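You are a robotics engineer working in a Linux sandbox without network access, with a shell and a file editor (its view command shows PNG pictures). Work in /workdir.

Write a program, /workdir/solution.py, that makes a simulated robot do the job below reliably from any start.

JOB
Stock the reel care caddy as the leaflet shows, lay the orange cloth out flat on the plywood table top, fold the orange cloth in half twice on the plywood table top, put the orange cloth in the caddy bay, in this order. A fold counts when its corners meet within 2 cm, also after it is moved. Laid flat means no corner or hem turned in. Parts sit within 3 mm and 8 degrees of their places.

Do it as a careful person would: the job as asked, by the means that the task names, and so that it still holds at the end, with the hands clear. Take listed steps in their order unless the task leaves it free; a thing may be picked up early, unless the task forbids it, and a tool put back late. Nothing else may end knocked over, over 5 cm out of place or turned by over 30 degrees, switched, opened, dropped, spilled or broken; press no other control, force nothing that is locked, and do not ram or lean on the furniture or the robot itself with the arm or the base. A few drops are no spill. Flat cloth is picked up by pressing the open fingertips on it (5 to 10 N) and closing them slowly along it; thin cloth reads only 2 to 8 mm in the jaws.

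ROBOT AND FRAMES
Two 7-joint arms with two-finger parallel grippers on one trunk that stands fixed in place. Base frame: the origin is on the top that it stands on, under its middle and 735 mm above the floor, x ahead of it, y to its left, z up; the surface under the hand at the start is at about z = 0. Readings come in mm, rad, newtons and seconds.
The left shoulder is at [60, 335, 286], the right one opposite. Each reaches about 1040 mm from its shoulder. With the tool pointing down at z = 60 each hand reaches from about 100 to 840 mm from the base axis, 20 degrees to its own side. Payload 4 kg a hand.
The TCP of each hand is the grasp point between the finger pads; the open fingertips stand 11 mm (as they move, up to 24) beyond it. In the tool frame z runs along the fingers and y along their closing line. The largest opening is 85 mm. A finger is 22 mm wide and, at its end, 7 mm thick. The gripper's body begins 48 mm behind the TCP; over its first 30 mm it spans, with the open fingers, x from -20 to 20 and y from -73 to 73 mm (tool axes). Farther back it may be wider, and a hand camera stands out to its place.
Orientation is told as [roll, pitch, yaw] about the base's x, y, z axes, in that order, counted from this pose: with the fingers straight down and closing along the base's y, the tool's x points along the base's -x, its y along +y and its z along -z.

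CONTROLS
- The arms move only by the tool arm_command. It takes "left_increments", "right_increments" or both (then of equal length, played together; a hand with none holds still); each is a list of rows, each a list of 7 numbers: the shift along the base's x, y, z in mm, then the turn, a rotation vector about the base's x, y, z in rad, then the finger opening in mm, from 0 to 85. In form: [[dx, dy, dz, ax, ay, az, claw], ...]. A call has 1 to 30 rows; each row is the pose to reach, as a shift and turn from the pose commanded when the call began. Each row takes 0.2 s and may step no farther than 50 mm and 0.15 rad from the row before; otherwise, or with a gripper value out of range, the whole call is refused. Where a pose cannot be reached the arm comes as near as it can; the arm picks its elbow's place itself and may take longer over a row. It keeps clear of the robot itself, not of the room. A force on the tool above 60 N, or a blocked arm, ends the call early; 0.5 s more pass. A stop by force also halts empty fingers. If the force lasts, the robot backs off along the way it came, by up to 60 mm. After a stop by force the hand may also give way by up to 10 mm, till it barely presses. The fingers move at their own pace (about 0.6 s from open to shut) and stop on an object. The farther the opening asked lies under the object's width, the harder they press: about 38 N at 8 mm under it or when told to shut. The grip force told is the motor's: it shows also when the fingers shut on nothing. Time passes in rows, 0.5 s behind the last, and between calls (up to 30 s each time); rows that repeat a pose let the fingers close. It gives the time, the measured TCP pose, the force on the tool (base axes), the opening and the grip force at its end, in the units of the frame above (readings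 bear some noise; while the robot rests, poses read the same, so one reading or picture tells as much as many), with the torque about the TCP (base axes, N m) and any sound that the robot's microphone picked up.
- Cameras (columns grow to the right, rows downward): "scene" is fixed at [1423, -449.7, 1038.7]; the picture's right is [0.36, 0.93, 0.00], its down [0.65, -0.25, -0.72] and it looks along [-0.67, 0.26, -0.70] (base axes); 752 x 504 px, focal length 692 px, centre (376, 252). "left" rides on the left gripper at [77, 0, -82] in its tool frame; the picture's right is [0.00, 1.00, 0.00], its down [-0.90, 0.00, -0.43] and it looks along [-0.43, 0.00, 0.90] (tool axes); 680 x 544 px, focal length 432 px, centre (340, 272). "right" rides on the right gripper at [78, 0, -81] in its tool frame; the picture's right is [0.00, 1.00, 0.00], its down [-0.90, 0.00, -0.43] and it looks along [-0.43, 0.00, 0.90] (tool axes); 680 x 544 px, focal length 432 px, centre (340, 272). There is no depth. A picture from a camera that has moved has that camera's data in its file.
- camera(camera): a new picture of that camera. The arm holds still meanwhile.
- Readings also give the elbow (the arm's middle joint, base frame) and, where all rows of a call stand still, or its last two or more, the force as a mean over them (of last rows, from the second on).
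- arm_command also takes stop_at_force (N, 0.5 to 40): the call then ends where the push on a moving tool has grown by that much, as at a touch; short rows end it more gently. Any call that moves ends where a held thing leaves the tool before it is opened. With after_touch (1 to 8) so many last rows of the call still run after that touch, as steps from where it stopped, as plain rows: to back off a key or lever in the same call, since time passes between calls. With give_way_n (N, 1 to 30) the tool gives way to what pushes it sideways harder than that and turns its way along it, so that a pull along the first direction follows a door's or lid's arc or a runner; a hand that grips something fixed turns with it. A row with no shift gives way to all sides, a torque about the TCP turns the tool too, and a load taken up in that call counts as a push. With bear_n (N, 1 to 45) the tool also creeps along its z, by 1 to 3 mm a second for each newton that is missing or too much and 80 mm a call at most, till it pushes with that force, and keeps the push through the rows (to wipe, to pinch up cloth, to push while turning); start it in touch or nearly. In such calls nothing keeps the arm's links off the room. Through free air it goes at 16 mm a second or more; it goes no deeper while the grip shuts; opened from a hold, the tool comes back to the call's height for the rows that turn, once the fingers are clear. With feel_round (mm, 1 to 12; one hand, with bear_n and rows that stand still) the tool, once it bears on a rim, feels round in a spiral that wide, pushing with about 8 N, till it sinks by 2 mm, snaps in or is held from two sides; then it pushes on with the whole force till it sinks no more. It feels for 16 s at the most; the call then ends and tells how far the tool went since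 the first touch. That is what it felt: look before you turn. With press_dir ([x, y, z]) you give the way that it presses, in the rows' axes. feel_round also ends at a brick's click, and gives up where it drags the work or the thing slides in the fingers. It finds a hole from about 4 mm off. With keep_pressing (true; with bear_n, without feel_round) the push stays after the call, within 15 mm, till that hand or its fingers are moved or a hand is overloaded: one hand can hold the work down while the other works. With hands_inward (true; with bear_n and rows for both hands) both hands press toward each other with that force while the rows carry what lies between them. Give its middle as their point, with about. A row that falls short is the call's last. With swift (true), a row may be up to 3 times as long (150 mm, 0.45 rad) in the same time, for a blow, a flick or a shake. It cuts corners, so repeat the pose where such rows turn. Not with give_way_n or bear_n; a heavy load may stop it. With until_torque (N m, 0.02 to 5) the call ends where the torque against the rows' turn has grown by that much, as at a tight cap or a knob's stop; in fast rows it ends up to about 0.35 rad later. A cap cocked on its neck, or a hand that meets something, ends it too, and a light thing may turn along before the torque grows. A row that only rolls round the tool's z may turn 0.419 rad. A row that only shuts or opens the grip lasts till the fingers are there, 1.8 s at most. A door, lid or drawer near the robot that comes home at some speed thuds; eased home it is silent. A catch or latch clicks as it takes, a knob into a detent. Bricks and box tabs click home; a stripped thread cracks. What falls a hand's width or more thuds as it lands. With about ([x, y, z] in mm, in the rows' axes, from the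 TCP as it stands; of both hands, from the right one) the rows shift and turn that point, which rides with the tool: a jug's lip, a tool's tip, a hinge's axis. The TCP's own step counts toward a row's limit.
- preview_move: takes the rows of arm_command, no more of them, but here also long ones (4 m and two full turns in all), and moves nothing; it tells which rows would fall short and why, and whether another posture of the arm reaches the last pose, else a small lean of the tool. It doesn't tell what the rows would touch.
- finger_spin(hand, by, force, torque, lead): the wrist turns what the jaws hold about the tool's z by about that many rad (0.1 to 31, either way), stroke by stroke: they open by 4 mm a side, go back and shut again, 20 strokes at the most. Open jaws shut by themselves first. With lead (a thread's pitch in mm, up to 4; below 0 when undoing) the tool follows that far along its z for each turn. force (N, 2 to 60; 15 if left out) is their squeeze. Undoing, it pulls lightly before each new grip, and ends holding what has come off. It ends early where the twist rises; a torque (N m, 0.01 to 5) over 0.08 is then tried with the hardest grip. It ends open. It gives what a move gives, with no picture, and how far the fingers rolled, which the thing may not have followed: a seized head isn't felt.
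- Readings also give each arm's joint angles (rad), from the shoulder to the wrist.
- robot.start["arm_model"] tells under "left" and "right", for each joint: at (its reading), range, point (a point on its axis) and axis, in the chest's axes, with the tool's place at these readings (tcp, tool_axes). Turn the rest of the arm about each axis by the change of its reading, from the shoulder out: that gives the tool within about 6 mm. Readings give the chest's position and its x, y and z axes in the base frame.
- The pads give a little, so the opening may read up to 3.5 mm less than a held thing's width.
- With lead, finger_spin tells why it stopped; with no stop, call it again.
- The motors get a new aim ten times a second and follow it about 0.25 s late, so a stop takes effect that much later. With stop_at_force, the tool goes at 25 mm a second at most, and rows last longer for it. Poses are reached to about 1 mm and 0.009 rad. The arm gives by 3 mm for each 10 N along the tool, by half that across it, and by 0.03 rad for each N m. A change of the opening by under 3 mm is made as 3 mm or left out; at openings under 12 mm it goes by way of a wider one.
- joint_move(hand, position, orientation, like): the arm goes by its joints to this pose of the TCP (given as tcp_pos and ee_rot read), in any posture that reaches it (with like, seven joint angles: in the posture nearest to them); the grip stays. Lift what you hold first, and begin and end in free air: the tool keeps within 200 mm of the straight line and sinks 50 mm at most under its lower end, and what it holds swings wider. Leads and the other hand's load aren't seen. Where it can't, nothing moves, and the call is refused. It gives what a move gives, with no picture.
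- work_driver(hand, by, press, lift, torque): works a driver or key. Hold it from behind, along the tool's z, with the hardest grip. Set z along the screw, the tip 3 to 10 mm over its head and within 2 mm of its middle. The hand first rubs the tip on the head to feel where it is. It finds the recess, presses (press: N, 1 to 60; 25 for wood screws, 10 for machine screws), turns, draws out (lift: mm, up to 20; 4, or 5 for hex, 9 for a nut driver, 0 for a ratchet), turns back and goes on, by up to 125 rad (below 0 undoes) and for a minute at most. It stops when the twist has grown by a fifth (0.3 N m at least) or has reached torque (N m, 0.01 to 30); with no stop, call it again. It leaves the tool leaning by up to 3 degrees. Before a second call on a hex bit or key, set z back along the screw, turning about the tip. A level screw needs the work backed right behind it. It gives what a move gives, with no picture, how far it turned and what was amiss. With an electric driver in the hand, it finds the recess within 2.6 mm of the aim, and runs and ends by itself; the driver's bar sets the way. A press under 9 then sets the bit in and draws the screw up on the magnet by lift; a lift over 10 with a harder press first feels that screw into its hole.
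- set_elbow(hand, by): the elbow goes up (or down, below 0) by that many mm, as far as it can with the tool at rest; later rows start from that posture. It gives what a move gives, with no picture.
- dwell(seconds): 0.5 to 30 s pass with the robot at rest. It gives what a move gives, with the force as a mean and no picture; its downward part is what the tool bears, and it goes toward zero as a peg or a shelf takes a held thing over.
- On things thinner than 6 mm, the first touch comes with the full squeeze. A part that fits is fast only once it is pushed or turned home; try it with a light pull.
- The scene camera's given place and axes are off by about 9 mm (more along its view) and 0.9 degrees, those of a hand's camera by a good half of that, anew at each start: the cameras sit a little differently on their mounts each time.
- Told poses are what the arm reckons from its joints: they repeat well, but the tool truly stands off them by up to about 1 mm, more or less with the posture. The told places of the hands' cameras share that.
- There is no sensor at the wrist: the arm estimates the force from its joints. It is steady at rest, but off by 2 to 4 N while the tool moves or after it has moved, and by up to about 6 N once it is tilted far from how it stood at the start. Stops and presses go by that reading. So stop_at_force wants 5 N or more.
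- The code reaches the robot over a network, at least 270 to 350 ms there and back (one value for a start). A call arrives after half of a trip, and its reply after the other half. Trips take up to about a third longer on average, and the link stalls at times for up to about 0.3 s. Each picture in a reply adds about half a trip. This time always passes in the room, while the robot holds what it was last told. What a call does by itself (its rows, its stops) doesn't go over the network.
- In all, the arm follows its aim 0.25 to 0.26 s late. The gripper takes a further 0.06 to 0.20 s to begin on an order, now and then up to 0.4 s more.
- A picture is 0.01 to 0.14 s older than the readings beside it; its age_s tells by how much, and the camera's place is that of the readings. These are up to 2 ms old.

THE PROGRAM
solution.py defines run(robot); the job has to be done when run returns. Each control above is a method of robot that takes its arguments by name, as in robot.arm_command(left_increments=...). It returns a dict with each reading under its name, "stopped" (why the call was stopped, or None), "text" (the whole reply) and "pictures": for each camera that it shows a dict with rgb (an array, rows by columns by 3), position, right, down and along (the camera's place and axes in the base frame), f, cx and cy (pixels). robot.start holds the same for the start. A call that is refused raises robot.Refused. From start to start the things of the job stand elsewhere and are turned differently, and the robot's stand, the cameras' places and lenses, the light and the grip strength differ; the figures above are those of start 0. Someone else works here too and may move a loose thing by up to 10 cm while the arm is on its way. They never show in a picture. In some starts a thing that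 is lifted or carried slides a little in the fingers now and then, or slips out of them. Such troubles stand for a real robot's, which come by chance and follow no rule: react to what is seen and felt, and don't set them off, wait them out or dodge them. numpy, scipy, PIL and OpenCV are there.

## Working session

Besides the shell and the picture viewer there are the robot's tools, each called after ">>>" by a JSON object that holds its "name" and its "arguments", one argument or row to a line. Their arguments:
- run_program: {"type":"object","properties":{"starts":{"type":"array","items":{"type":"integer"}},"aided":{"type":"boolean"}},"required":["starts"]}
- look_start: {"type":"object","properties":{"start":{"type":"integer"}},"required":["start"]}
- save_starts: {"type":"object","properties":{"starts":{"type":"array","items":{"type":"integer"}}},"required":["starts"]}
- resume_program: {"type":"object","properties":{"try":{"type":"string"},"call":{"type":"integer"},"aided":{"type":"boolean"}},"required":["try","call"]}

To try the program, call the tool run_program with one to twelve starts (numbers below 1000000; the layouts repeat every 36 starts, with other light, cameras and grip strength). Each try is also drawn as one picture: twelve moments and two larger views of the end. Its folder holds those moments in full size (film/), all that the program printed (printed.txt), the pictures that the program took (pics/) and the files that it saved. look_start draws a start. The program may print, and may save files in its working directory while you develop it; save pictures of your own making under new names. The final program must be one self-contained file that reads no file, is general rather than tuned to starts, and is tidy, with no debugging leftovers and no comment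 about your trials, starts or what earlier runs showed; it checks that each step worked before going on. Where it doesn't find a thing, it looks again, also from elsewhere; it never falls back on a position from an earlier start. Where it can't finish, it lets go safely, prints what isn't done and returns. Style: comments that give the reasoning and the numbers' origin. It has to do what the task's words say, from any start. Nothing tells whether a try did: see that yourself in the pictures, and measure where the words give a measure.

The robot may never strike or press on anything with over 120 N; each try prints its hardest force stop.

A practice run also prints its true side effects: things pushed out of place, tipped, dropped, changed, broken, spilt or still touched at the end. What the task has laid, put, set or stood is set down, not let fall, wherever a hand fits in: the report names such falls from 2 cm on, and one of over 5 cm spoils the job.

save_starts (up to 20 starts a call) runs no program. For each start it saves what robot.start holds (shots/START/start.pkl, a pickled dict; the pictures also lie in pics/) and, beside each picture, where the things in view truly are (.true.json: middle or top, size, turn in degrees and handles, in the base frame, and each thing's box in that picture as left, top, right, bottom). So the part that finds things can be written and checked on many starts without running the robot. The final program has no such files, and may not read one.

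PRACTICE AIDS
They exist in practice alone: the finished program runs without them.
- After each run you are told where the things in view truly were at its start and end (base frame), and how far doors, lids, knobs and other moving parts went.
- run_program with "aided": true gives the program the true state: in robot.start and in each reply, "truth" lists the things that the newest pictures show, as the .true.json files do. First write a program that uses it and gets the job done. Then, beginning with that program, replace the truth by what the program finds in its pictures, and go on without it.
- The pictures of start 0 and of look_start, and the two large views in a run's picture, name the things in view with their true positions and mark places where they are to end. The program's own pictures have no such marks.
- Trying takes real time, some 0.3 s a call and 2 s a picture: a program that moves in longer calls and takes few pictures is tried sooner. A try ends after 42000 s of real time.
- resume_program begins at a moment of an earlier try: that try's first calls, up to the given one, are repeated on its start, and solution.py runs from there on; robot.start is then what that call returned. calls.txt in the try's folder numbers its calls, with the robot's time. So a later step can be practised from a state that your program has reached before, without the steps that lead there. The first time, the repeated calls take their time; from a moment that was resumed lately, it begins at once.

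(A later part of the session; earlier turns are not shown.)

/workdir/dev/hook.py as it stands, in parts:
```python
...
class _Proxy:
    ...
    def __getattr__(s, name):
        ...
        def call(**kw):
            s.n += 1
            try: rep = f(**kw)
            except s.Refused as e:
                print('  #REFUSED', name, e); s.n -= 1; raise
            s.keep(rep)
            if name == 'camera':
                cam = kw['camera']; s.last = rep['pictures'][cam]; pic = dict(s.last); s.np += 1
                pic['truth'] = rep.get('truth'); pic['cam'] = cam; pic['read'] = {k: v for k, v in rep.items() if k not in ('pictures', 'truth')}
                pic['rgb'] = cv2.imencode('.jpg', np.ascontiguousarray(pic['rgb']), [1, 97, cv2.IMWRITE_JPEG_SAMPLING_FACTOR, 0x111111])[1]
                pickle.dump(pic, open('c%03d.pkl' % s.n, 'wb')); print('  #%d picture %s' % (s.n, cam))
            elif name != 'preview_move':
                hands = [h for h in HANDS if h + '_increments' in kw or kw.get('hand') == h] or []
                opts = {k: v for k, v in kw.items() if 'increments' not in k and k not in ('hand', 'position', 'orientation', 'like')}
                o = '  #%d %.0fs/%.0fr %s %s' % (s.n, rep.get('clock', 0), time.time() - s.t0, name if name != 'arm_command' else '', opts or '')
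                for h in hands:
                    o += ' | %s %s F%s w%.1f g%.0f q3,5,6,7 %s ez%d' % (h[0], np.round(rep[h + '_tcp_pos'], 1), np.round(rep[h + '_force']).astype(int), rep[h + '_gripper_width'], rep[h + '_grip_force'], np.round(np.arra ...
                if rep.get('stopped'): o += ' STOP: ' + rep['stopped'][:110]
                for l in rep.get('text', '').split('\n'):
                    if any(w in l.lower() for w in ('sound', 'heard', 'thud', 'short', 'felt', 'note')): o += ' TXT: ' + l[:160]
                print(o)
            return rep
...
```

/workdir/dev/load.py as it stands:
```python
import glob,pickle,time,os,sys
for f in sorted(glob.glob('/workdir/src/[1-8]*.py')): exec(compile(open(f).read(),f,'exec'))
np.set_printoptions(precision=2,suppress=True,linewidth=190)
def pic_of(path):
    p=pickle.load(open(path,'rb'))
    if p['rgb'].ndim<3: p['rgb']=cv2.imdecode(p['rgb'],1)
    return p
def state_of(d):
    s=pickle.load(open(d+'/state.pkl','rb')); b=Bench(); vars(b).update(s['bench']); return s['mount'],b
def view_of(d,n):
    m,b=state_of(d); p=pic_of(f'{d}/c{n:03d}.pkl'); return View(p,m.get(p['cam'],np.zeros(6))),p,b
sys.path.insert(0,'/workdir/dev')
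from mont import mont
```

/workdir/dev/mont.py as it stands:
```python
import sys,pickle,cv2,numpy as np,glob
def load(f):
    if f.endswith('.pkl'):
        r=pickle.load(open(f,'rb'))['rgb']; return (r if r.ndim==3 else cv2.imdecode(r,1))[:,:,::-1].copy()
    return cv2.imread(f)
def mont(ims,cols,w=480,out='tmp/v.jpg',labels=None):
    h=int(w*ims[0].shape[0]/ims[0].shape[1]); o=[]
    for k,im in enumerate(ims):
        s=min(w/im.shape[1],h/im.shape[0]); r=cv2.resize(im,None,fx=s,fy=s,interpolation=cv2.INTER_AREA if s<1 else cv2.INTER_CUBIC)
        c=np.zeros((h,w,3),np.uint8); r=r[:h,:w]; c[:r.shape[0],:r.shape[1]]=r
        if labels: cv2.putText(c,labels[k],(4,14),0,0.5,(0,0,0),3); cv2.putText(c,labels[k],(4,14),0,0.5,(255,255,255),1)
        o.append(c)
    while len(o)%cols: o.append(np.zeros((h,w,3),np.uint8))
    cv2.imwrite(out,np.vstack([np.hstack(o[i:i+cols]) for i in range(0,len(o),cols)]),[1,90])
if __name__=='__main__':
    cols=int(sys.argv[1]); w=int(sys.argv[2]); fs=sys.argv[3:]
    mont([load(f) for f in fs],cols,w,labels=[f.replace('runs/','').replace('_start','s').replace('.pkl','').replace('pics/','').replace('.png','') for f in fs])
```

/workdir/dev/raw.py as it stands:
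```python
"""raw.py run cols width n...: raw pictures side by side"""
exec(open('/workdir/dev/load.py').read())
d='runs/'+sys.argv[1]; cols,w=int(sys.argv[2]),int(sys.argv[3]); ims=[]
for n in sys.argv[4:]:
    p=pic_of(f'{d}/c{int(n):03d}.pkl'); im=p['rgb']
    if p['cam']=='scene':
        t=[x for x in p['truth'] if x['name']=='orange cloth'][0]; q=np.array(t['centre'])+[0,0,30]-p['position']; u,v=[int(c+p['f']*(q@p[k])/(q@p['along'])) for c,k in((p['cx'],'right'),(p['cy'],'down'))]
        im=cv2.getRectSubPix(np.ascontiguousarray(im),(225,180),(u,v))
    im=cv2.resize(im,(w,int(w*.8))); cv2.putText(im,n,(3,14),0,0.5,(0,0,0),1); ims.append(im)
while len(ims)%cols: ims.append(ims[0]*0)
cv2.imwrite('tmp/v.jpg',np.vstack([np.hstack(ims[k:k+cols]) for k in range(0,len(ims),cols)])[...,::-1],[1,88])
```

View /workdir/tmp/v.jpg

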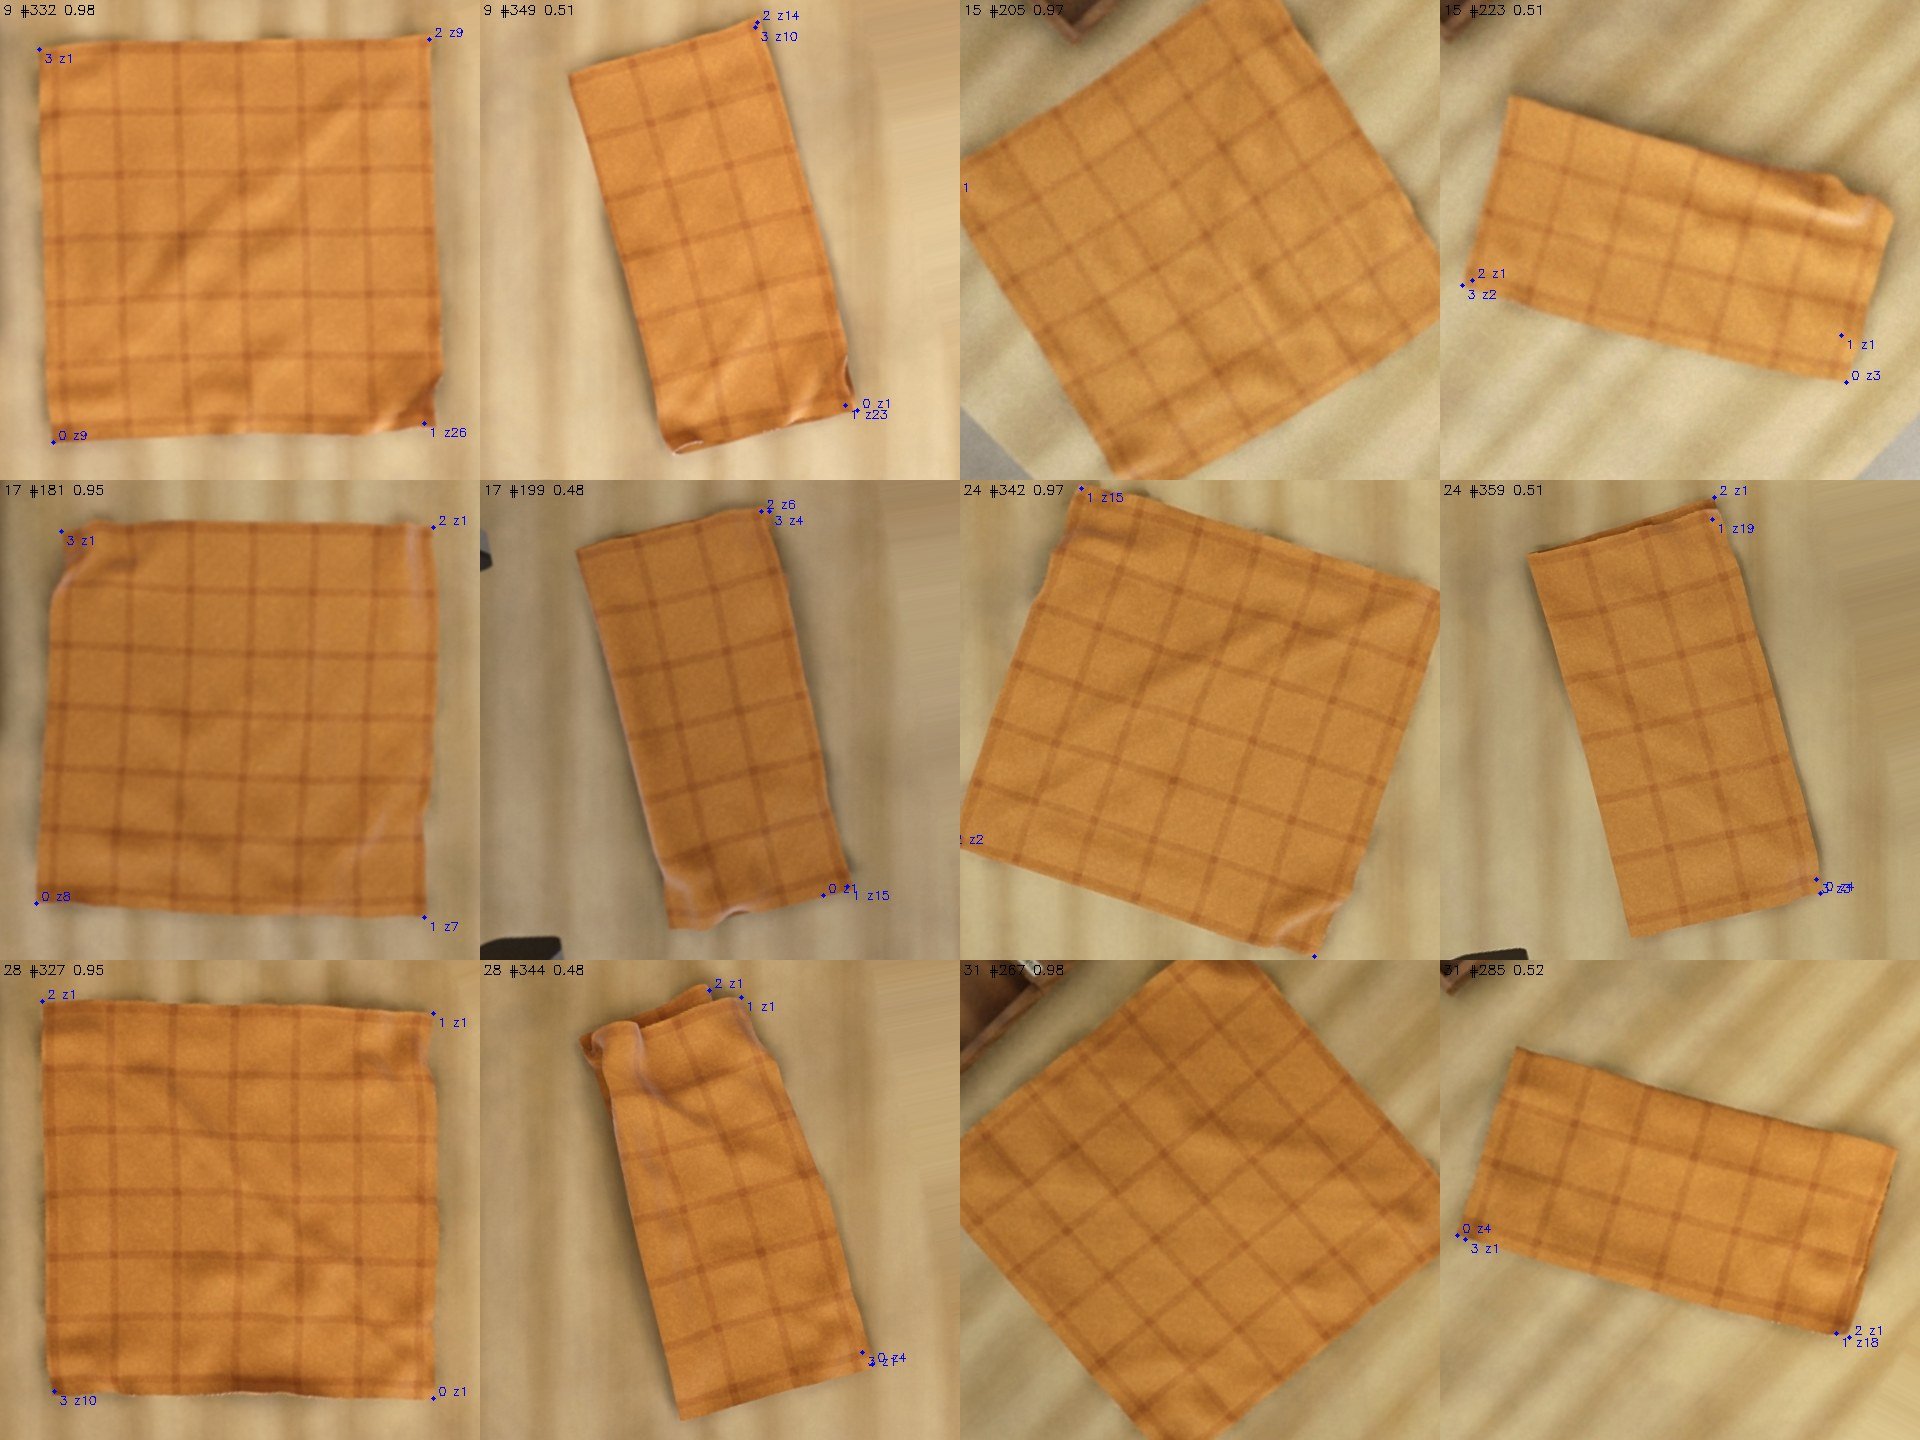

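```bash
cd /workdir; cat > dev/g1.py <<'E'
import sys,json,glob,numpy as np
for a in sys.argv[1:]:
  for d in sorted(glob.glob('/workdir/runs/'+a),key=lambda d:int(d.split('start')[-1])):
    last=None
    for l in open(d+'/log.txt'):
        if l.startswith('NOTE pinch'): pin=l
        if l.startswith('EV '):
            e=json.loads(l[3:]); o=e.get('own')
            if not o: continue
            o=np.array(o)
            if e['kind']=='look': last2,last=last,o
            if e['kind']=='landed' and flat is None:
                flat=last; P=np.array(eval(pin[pin.index('] [[')+2:]))
                best=min(((np.abs([np.cross(q[:2]-m[0],(m[1]-m[0])/np.linalg.norm(m[1]-m[0])) for q in P]).sum(),k,m) for k in (0,1) for r in [np.roll(flat,k,0)[:,:2]] for m in [np.array([r[0]+r[1],r[2]+r[3]])/2]),key=lambda x:x[0]); m=best[2]; u=(m[1]-m[0])/np.linalg.norm(m[1]-m[0])
                print(d[14:],'flat z',flat[:,2].astype(int),'pinch off',[round(float(np.cross(q[:2]-m[0],u))) for q in P],'turn',[round(np.degrees((q[3]-np.arctan2(u[1],u[0])+np.pi/2)%np.pi-np.pi/2)) for q in P],'lean',[round(np.hypot(*q[4:6]),2) for q in P],'w',e['w'])
            if e['kind']=='tidied': flat=None
            if e['kind']=='folded':
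                D=np.linalg.norm(o[:,None]-o,axis=2); X=np.linalg.norm((o[:,None]-o)[...,:2],axis=2)
                pr=[(i,j) for i,j in((0,1),(1,2),(2,3),(3,0),(0,2),(1,3)) if D[i,j]<100]
                print('    #%d L%d'%(e['n'],e['L']),'3d',[int(D[p]) for p in pr],'xy',[int(X[p]) for p in pr],'z',o[:,2].astype(int),'ex',np.round(e['excess']).astype(int))
E
python3 dev/g1.py '051_start*' '050_start*' '049_start*' 2>&1 | grep -v Warn
```

```text
  best=min(((np.abs([np.cross(q[:2]-m[0],(m[1]-m[0])/np.linalg.norm(m[1]-m[0])) for q in P]).sum(),k,m) for k in (0,1) for r in [np.roll(flat,k,0)[:,:2]] for m in [np.array([r[0]+r[1],r[2]+r[3]])/2]),key=lambda x:x[0]); m=best[2]; u=(m[1]-m[0])/np.linalg.norm(m[1]-m[0])
  print(d[14:],'flat z',flat[:,2].astype(int),'pinch off',[round(float(np.cross(q[:2]-m[0],u))) for q in P],'turn',[round(np.degrees((q[3]-np.arctan2(u[1],u[0])+np.pi/2)%np.pi-np.pi/2)) for q in P],'lean',[round(np.hypot(*q[4:6]),2) for q in P],'w',e['w'])
051_start0 flat z [1 6 1 1] pinch off [0, -4] turn [1, 1] lean [np.float64(0.61), np.float64(0.61)] w [2.4, 2.1]
    #262 L310 3d [3, 19] xy [1, 19] z [4 1 1 3] ex [ 2  2  3  1 -1]
    #286 L155 3d [2, 12, 3, 9, 10, 10] xy [1, 3, 2, 4, 3, 4] z [ 3  1 13 11] ex [ 5 -2  3  9 -1]
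051_start2 flat z [15 10  1  2] pinch off [2, 1] turn [-6, 6] lean [np.float64(0.49), np.float64(0.73)] w [2.3, 2.3]
    #226 L310 3d [16, 4] xy [6, 3] z [ 1 16  4  1] ex [ 2 -3  4  3  1]
    #251 L155 3d [14, 5, 5, 16, 14, 2] xy [4, 5, 5, 4, 1, 2] z [17  3  3  1] ex [ 6  5  4  2 -3]
    #274 L155 3d [14, 2, 8, 19, 14, 6] xy [6, 2, 8, 12, 5, 6] z [24 11 10  9] ex [ 6 -1  1  2 -1]
051_start3 flat z [ 1  1  1 12] pinch off [2, -2] turn [-1, -1] lean [np.float64(0.49), np.float64(0.61)] w [2.5, 2.2]
    #330 L310 3d [3, 20] xy [3, 13] z [ 4  2  1 16] ex [7 2 6 1 1]
    #347 L155 3d [1, 11, 8, 3, 9, 4] xy [1, 5, 5, 2, 4, 3] z [10 11  1  8] ex [ 7  2  3  4 -2]
    #370 L155 3d [5, 16, 12, 8, 12, 8] xy [5, 12, 8, 8, 8, 8] z [19 20  9 18] ex [ 1  1  0 -8 -4]
051_start9 flat z [ 9 26  9  1] pinch off [-1, 5] turn [7, -11] lean [np.float64(0.49), np.float64(0.36)] w [2.4, 2.4]
    #349 L310 3d [24, 6] xy [10, 4] z [ 1 23 14 10] ex [ 3  1  8  3 -1]
    #378 L155 3d [21, 22, 4, 13, 12, 18] xy [14, 21, 3, 6, 9, 17] z [20  5 11  8] ex [ 6  1  3  5 -2]
    #401 L155 3d [17, 18, 20, 20, 12, 21] xy [8, 16, 20, 16, 9, 21] z [28 13 20 16] ex [ 6 -9  4  0 -2]
051_start10 flat z [1 3 1 1] pinch off [10, 3] turn [13, 1] lean [np.float64(0.62), np.float64(0.0)] w [2.0, 2.4]
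    #225 L310 3d [4, 3] xy [4, 2] z [2 1 8 9] ex [-1  1  9 -3 -4]
    #258 L155 3d [2, 4, 1, 3, 3, 3] xy [2, 0, 1, 3, 2, 1] z [2 1 5 4] ex [ 7  8  6 -1 -3]
    #282 L155 3d [3, 9, 2, 8, 9, 7] xy [3, 7, 1, 8, 9, 6] z [11  9 14 12] ex [ 8 -3  6  7 -1]
051_start13 flat z [1 6 3 8] pinch off [-2, 1] turn [5, -7] lean [np.float64(0.49), np.float64(0.36)] w [2.3, 2.3]
    #323 L310 3d [8, 6] xy [4, 2] z [2 9 7 1] ex [5 2 8 1 2]
    #354 L155 3d [3, 4, 9, 11, 5, 9] xy [2, 4, 7, 4, 3, 4] z [ 1  4  6 12] ex [ 4  4  4  4 -1]
    #389 L155 3d [3, 6, 9, 12, 8, 9] xy [2, 5, 8, 8, 6, 5] z [ 9 12 14 19] ex [ 1 -2  4  4 -2]
051_start15 flat z [2 8 3 1] pinch off [1, 1] turn [0, 0] lean [np.float64(0.12), np.float64(0.0)] w [2.3, 2.0]
    #223 L310 3d [37, 9] xy [37, 8] z [3 1 1 2] ex [ 2 -1  3  2  2]
    #252 L155 3d [37, 27, 11, 8, 13, 35] xy [37, 25, 11, 7, 12, 34] z [ 4  1 10  9] ex [ 6  1 -1 -4  0]
051_start15 flat z [ 2 11  1  1] pinch off [2, -1] turn [-1, -1] lean [np.float64(0.13), np.float64(0.0)] w [2.3, 2.3]
    #396 L310 3d [6, 3] xy [5, 2] z [1 1 5 3] ex [7 1 4 1 0]
    #416 L155 3d [18, 15, 7, 3, 7, 16] xy [7, 10, 5, 2, 3, 6] z [ 1 18  7  3] ex [6 0 1 6 0]
    #438 L155 3d [23, 16, 11, 5, 11, 20] xy [15, 12, 11, 3, 8, 14] z [ 9 27 16 13] ex [-9  7 44  0 28]
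051_start17 flat z [8 7 1 1] pinch off [0, -2] turn [11, -1] lean [np.float64(0.73), np.float64(0.24)] w [2.0, 2.0]
    #199 L310 3d [24, 6] xy [20, 6] z [ 1 15  6  4] ex [  1 -17   3  -1   2]
    #224 L155 3d [13, 9, 4, 20, 18, 11] xy [5, 9, 4, 14, 14, 11] z [15  3  3  1] ex [ 0 -2 11  6 -2]
    #247 L155 3d [20, 9, 5, 28, 26, 13] xy [18, 9, 5, 25, 24, 13] z [22 13 12 11] ex [-1 -1  2 -7  7]
051_start24 flat z [ 1 15  2  1] pinch off [4, -1] turn [-1, -1] lean [np.float64(0.37), np.float64(0.49)] w [2.5, 2.5]
    #359 L310 3d [24, 11] xy [17, 11] z [ 4 19  1  3] ex [ 4  2 15  1  1]
    #403 L155 3d [10, 16, 23, 18, 13, 9] xy [10, 10, 19, 18, 4, 9] z [14 14  1 14] ex [ 4  5  1 -1  2]
    #426 L155 3d [14, 21, 31, 23, 17, 12] xy [13, 14, 27, 23, 14, 12] z [20 25  9 26] ex [10  1 -1  4  3]
051_start28 flat z [ 1  1  1 10] pinch off [-2, -2] turn [12, -12] lean [np.float64(0.49), np.float64(0.37)] w [2.9, 1.9]
    #344 L310 3d [25, 12] xy [25, 12] z [4 1 1 1] ex [  9  10   9 -26   2]
051_start31 flat z [ 1 15  4  1] pinch off [0, 1] turn [0, 0] lean [np.float64(0.24), np.float64(0.0)] w [2.4, 2.4]
    #285 L310 3d [19, 7] xy [10, 6] z [ 4 18  1  1] ex [10  1  3  0  2]
    #318 L155 3d [17, 7, 8, 12, 14, 6] xy [17, 6, 4, 12, 13, 5] z [6 5 1 8] ex [6 6 3 2 3]
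    #339 L155 3d [17, 7, 10, 11, 15, 9] xy [17, 3, 7, 11, 13, 9] z [15 16  9 17] ex [ 2 10  8 -3  1]
```

```bash
cd /workdir; cat > dev/g2.py <<'E'
import sys,json,glob,numpy as np
for a in sys.argv[1:]:
  for d in sorted(glob.glob('/workdir/runs/'+a),key=lambda d:int(d.split('start')[-1])):
    for l in open(d+'/log.txt'):
        if l.startswith('EV '):
            e=json.loads(l[3:]); o=e.get('own')
            if not o: continue
            o=np.array(o)
            if e['kind']=='tidied' and e['says']: print(d[14:],'flat #%d open %.2f top %s'%(e['n'],e['open'],e['top']),o[:,2].astype(int))
            if e['kind']=='folded':
                D=np.linalg.norm(o[:,None]-o,axis=2); X=np.linalg.norm((o[:,None]-o)[...,:2],axis=2)
                print('    #%d L%d'%(e['n'],e['L']),'3d',int(D[D<100].max()),'xy',int(X[D<100].max()),'top',e['top'],'zmax',int(o[:,2].max()),'ex',np.round(e['excess']).astype(int),'area %.3f'%e['area'])
E
python3 dev/g2.py '051_start*'; python3 - <<'E'
exec(open('/workdir/dev/load.py').read())
p=pic_of('/workdir/runs/051_start15/c223.pkl'); print([t for t in p['truth'] if 'cloth' in t['name']]); print(p['position'])
E
ls runs | sed 's/_start.*//' | uniq -c | tail -22 | tr '\n' ' '
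```

```text
051_start0 flat #241 open 0.96 top 13.0 [1 6 1 1]
    #262 L310 3d 19 xy 19 top 18.0 zmax 4 ex [ 2  2  3  1 -1] area 0.512
    #286 L155 3d 12 xy 4 top 26.0 zmax 13 ex [ 5 -2  3  9 -1] area 0.264
051_start2 flat #208 open 0.97 top 15.0 [15 10  1  2]
    #226 L310 3d 16 xy 6 top 16.0 zmax 16 ex [ 2 -3  4  3  1] area 0.510
    #251 L155 3d 16 xy 5 top 17.0 zmax 17 ex [ 6  5  4  2 -3] area 0.267
    #274 L155 3d 19 xy 12 top 24.0 zmax 24 ex [ 6 -1  1  2 -1] area 0.259
051_start3 flat #310 open 0.98 top 14.0 [ 1  1  1 12]
    #330 L310 3d 20 xy 13 top 16.0 zmax 16 ex [7 2 6 1 1] area 0.519
    #347 L155 3d 11 xy 5 top 15.0 zmax 11 ex [ 7  2  3  4 -2] area 0.266
    #370 L155 3d 16 xy 12 top 27.0 zmax 20 ex [ 1  1  0 -8 -4] area 0.248
051_start9 flat #332 open 0.98 top 26.0 [ 9 26  9  1]
    #349 L310 3d 24 xy 10 top 23.0 zmax 23 ex [ 3  1  8  3 -1] area 0.518
    #378 L155 3d 22 xy 21 top 20.0 zmax 20 ex [ 6  1  3  5 -2] area 0.265
    #401 L155 3d 21 xy 21 top 33.0 zmax 28 ex [ 6 -9  4  0 -2] area 0.251
051_start10 flat #198 open 0.96 top 17.0 [1 3 1 1]
    #225 L310 3d 4 xy 4 top 12.0 zmax 9 ex [-1  1  9 -3 -4] area 0.507
    #258 L155 3d 4 xy 3 top 18.0 zmax 5 ex [ 7  8  6 -1 -3] area 0.269
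    #282 L155 3d 9 xy 9 top 27.0 zmax 14 ex [ 8 -3  6  7 -1] area 0.267
051_start13 flat #306 open 0.97 top 12.0 [1 6 3 8]
    #323 L310 3d 8 xy 4 top 15.0 zmax 9 ex [5 2 8 1 2] area 0.520
    #354 L155 3d 11 xy 7 top 15.0 zmax 12 ex [ 4  4  4  4 -1] area 0.267
    #389 L155 3d 12 xy 8 top 22.0 zmax 19 ex [ 1 -2  4  4 -2] area 0.258
051_start15 flat #191 open 0.97 top 9.0 [2 8 4 1]
    #223 L310 3d 37 xy 37 top 21.0 zmax 3 ex [ 2 -1  3  2  2] area 0.508
    #252 L155 3d 37 xy 37 top 35.0 zmax 10 ex [ 6  1 -1 -4  0] area 0.252
051_start15 flat #371 open 0.97 top 14.0 [ 2 11  1  1]
    #396 L310 3d 6 xy 5 top 15.0 zmax 5 ex [7 1 4 1 0] area 0.515
    #416 L155 3d 18 xy 10 top 18.0 zmax 18 ex [6 0 1 6 0] area 0.263
    #438 L155 3d 23 xy 15 top 34.0 zmax 27 ex [-9  7 44  0 28] area 0.268
051_start17 flat #181 open 0.95 top 19.0 [8 7 1 1]
    #199 L310 3d 24 xy 20 top 23.0 zmax 15 ex [  1 -17   3  -1   2] area 0.479
    #224 L155 3d 20 xy 14 top 31.0 zmax 15 ex [ 0 -2 11  6 -2] area 0.264
    #247 L155 3d 28 xy 25 top 34.0 zmax 22 ex [-1 -1  2 -7  7] area 0.244
051_start24 flat #342 open 0.97 top 15.0 [ 1 15  2  1]
    #359 L310 3d 24 xy 17 top 19.0 zmax 19 ex [ 4  2 15  1  1] area 0.523
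    #403 L155 3d 23 xy 19 top 23.0 zmax 14 ex [ 4  5  1 -1  2] area 0.262
    #426 L155 3d 31 xy 27 top 32.0 zmax 26 ex [10  1 -1  4  3] area 0.262
051_start28 flat #327 open 0.95 top 14.0 [ 1  1  1 10]
    #344 L310 3d 25 xy 25 top 29.0 zmax 4 ex [  9  10   9 -26   2] area 0.489
051_start31 flat #267 open 0.98 top 15.0 [ 1 15  4  1]
    #285 L310 3d 19 xy 10 top 18.0 zmax 18 ex [10  1  3  0  2] area 0.515
    #318 L155 3d 17 xy 17 top 25.0 zmax 8 ex [6 6 3 2 3] area 0.266
    #339 L155 3d 17 xy 17 top 34.0 zmax 17 ex [ 2 10  8 -3  1] area 0.264
[{'name': 'orange cloth', 'centre': [499.0, -452.0, 3.0], 'corners': [[631.0, -565.0, 3.0], [663.0, -432.0, 15.0], [366.0, -339.0, 15.0], [327.0, -488.0, 2.0]], 'top_z': 21.0, 'own_corners': [[631.0, -565.0, 3.0], [627.0, -528.0, 1.0], [335.0, -484.0, 1.0], [327.0, -488.0, 2.0]], 'lies_open': 0.51}]
[ 438.6 -437.9  600.4]
      1 030       1 031       1 032      12 033       1 034       1 035       1 036       1 037       1 038       1 039       1 040       1 041       1 042       1 043       1 044       1 045      12 046       1 047       1 048       1 049       1 050      12 051 
```

```bash
cd /workdir; for s in 15:205:224 17:181:199 28:327:344; do IFS=: read a b c <<< $s; echo == $a; awk -v b=$b -v c=$c '/^  #[0-9]/{n=substr($1,2)+0} n>b&&n<=c' runs/051_start$a/log.txt | grep -v '^EV' | cut -c1-250 | sed 's/q3,5,6,7//g' | head -16; done
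```

```text
== 15
  #206 568s/2926r   | l [ 345.7 -335.7   93.1] F[ 0 -1 -1] w40.3 g0  [-0.2  0.3  1.3 -0.3] ez460 | r [ 488.7 -566.    92.8] F[ 1 -1 -1] w39.6 g0  [-0.2  0.1  0.8 -0.6] ez613
  #207 569s/2931r   | l [ 346.7 -337.    47.6] F[ 0  0 -1] w40.3 g0  [-0.2  0.3  1.2 -0.3] ez444 | r [ 488.5 -566.3   44.9] F[ 1 -2  0] w39.6 g0  [-0.2  0.2  0.7 -0.7] ez592
  #208 570s/2938r   | l [ 345.9 -336.1   28.7] F[ 0 -2  0] w40.3 g0  [-0.2  0.3  1.1 -0.3] ez436 | r [ 488.6 -567.1   27.8] F[ 0 -2  0] w39.6 g0  [-0.2  0.2  0.7 -0.7] ez581
  #209 575s/2976r  {'bear_n': 8, 'press_dir': [0, 0, -1]} | l [ 347.2 -338.9   26.1] F[ 1 -1  8] w2.3 g29  [-0.2  0.3  1.1 -0.3] ez433 | r [ 491.2 -568.2   25.6] F[-2  0  8] w2.3 g36  [-0.2  0.2  0.7 -0.7] ez580
  #210 577s/2990r   | l [ 345.9 -337.    31.1] F[ 2 -2 -1] w2.3 g30  [-0.2  0.3  1.1 -0.3] ez437 | r [ 488.8 -566.4   31.8] F[-1  0 -2] w2.0 g36  [-0.2  0.2  0.7 -0.7] ez584
NOTE pinch True [2.3, 2.0] [[345.9, -336.59, 24.1, -1.01, 0.06, -0.1, 40.0], [488.72, -566.41, 22.92, -1.01, 0.0, 0.0, 40.0]]
  #211 584s/3054r   | l [ 333.1 -524.   188.2] F[ 2 -2  0] w2.3 g30  [-0.6 -0.3  0.4 -0.5] ez452 | r [ 597.  -594.7  187.5] F[-1 -2 -1] w2.0 g36  [ 0.   0.9  1.4 -0.6] ez532
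  #212 585s/3064r dwell {'seconds': 0.5}
  #213 589s/3117r   | l [ 383.9 -338.4   30.4] F[ 2 -2  0] w2.3 g30  [-0.6 -0.2  0.2 -0.3] ez458 | r [ 646.8 -410.3   30.2] F[-1 -3 -2] w2.0 g36  [-0.1  0.8  1.4 -0.8] ez434
  #214 picture scene
  #215 593s/3177r   | l [ 333.7 -523.1  187.8] F[ 2 -2  0] w2.3 g30  [-0.5 -0.3  0.4 -0.5] ez454 | r [ 597.8 -594.5  187.9] F[-2 -1 -2] w2.0 g36  [ 0.   0.9  1.4 -0.6] ez531
  #216 594s/3196r dwell {'seconds': 0.5}
  #217 598s/3257r   | l [ 383.7 -339.    29.5] F[ 2 -3  0] w2.3 g30  [-0.6 -0.2  0.2 -0.3] ez455 | r [ 646.6 -409.2   29.6] F[ 0 -3 -2] w2.0 g36  [-0.1  0.7  1.4 -0.8] ez436
  #218 picture scene
  #219 602s/3304r   | l [ 391.4 -307.9  130.1] F[ 1 -2  0] w14.4 g0  [-0.6 -0.3  0.3 -0.4] ez535 | r [ 655.6 -378.5  129.9] F[ 1 -1 -2] w14.0 g0  [-0.1  0.7  1.6 -0.7] ez474
  #220 607s/3321r   | l [380.4 399.6 449.6] F[ 2 -2  0] w85.1 g0  [-0.2  0.   1.7  0.2] ez706 | r [ 410.1 -430.8  296.3] F[ 2 -1 -2] w85.1 g0  [-0.2 -0.   0.8  0.1] ez705
== 17
  #182 434s/2037r   | l [790.5  39.2  94.4] F[0 3 0] w40.4 g0  [ 0.1 -0.9  1.2  1.6] ez411 | r [ 775.8 -244.5   93.9] F[-1  0 -1] w39.6 g0  [ 0.3 -0.5  1.4  1.6] ez442
  #183 435s/2044r   | l [790.3  39.   46.7] F[0 2 1] w40.4 g0  [ 0.1 -0.9  1.2  1.6] ez381 | r [ 775.4 -242.4   47.6] F[ 0  2 -2] w39.6 g0  [ 0.3 -0.5  1.4  1.6] ez408
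  #184 437s/2057r   | l [790.6  39.4  30. ] F[0 3 0] w40.4 g0  [ 0.1 -0.9  1.1  1.7] ez372 | r [ 775.6 -244.4   30. ] F[-1 -1 -1] w39.6 g0  [ 0.3 -0.5  1.4  1.6] ez397
  #185 442s/2154r  {'bear_n': 8, 'press_dir': [0, 0, -1]} | l [789.6  39.2  26.2] F[2 2 8] w2.4 g26  [ 0.1 -0.9  1.1  1.7] ez378 | r [ 779.4 -243.3   27.8] F[1 1 8] w2.0 g42  [ 0.3 -0.5  1.4  1.6] ez396
  #186 443s/2180r   | l [786.4  39.1  30.8] F[0 2 0] w2.0 g26  [ 0.1 -0.9  1.1  1.7] ez381 | r [ 775.7 -244.3   30. ] F[-1  3 -3] w2.0 g42  [ 0.3 -0.5  1.4  1.6] ez395
NOTE pinch True [2.0, 2.0] [[790.25, 39.4, 24.65, -1.42, 0.11, -0.72, 40.0], [775.4, -243.6, 24.93, 1.51, 0.01, 0.24, 40.0]]
  #187 449s/2312r   | l [903.1 -21.7 189.8] F[-3  2  0] w2.0 g26  [-0.5 -1.1 -0.   2.4] ez465 | r [ 972.9 -295.4  189.8] F[-1  0 -2] w2.0 g42  [-0.1 -0.8  0.7  2.6] ez429
  #188 450s/2340r dwell {'seconds': 0.5}
  #189 455s/2451r   | l [740.2 -56.3  62.1] F[ 0 -1  0] w2.0 g26  [-1.1 -0.3 -0.8  2.2] ez332 | r [ 804.7 -338.    41.2] F[-1  1 -1] w2.0 g42  [-0.5 -0.7  0.3  2.9] ez462 STOP: stopped in row 16 (left hand): the arm was blocked (upper
  #190 picture scene
  #191 459s/2533r   | l [903.4 -21.2 190.1] F[-2  2  1] w2.0 g25  [-0.5 -1.  -0.   2.3] ez462 | r [ 973.1 -297.7  188.6] F[-1  0 -1] w2.0 g42  [-0.4 -0.5  0.7  2.5] ez424
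  #192 460s/2557r dwell {'seconds': 0.5}
  #193 464s/2639r   | l [720.  -69.2  36.5] F[-2  2  0] w2.0 g25  [-1.  -0.2 -0.9  2.1] ez321 | r [ 788.8 -345.5   30.7] F[ 1  0 -2] w2.0 g42  [-0.6 -0.4  0.2  2.7] ez451
  #194 picture scene
  #195 467s/2683r   | l [683.3 -80.4 127.8] F[-1  3  0] w14.0 g0  [-1.1 -0.5 -0.9  2.2] ez404 | r [ 757.8 -354.1  130.4] F[ 0  0 -3] w14.0 g0  [-0.7 -0.3  0.3  2.6] ez531
  #196 471s/2694r set_elbow {'by': 142.11293631380727} | l [684.  -80.7 127.8] F[-2  2  0] w14.0 g0  [-0.2 -0.1 -0.7  1.1] ez542
== 28
  #328 882s/5759r   | l [784.5  91.6  95.6] F[-2  0  2] w40.4 g0  [-0.5  0.   1.2  1.2] ez424 | r [ 787.  -189.7   94.8] F[2 0 0] w39.6 g0  [-0.3 -0.   1.3  1.3] ez435
  #329 884s/5763r   | l [782.9  91.   47.6] F[-4  0  1] w40.4 g0  [-0.5  0.   1.1  1.2] ez404 | r [ 788.  -190.4   48.4] F[ 1 -2  0] w39.6 g0  [-0.3 -0.   1.2  1.3] ez406
  #330 885s/5769r   | l [783.9  90.8  30.2] F[-2 -2  2] w40.4 g0  [-0.5  0.   1.1  1.2] ez395 | r [ 787.6 -189.4   29.3] F[ 1 -3 -1] w39.6 g0  [-0.3 -0.   1.2  1.3] ez394
  #331 890s/5805r  {'bear_n': 8, 'press_dir': [0, 0, -1]} | l [782.8  88.9  26.5] F[-3  0  8] w2.9 g34  [-0.5  0.   1.   1.2] ez393 | r [ 786.7 -188.9   26.1] F[3 1 8] w1.9 g29  [-0.3 -0.   1.2  1.3] ez401
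  #332 891s/5819r   | l [780.   89.3  32.6] F[-3 -2  2] w2.9 g33  [-0.5  0.   1.1  1.2] ez398 | r [ 783.3 -188.9   28.9] F[ 2  2 -1] w1.9 g29  [-0.3 -0.   1.2  1.3] ez403
NOTE pinch True [2.9, 1.9] [[783.67, 91.01, 25.52, -1.35, 0.11, -0.48, 40.0], [787.6, -189.99, 25.41, 1.37, 0.07, 0.36, 40.0]]
  #333 897s/5876r   | l [924.6  11.5 192.6] F[-4 -2  2] w2.9 g33  [-0.1  0.2  0.3  0.8] ez478 | r [ 991.9 -258.6  186.7] F[ 2  0 -4] w1.9 g30  [-1.  -0.2  0.5  2.5] ez345
  #334 898s/5885r dwell {'seconds': 0.5}
  #335 902s/5925r   | l [737.  -38.5  29.6] F[-4 -2  2] w2.9 g33  [ 0.4 -0.1 -0.4  0.6] ez471 | r [ 808.5 -307.3   30.5] F[ 1 -1  0] w1.9 g30  [-0.8 -0.1  0.3  2.4] ez393
  #336 picture scene
  #337 906s/5966r   | l [924.9  11.3 192.3] F[-4 -4  2] w2.9 g32  [-0.1  0.3  0.3  0.8] ez478 | r [ 991.9 -258.6  185.6] F[ 0 -2 -5] w1.9 g30  [-1.  -0.2  0.5  2.5] ez343
  #338 908s/5974r dwell {'seconds': 0.5}
  #339 912s/6008r   | l [735.9 -38.7  30. ] F[-5 -2  3] w2.9 g34  [ 0.4 -0.1 -0.4  0.6] ez471 | r [ 808.9 -306.8   30.6] F[ 1 -1 -4] w1.9 g30  [-0.8 -0.1  0.3  2.4] ez393
  #340 picture scene
  #341 915s/6028r   | l [704.9 -46.9 130.2] F[-4 -2  2] w13.7 g0  [ 0.4 -0.1 -0.3  0.6] ez551 | r [ 777.9 -315.3  130.1] F[ 3  0 -3] w13.9 g0  [-0.8 -0.2  0.3  2.3] ez481
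  #342 918s/6035r set_elbow {'by': 63.642996653966236} | r [ 777.7 -315.2  130. ] F[ 2 -3 -3] w13.9 g0  [-0.1 -1.3  0.7  3.1] ez542
```

```bash
cd /workdir; python3 dev/raw.py 051_start15 2 640 214 218 223 391; cp tmp/v.jpg tmp/v1.jpg
```

```text
(no output)
```

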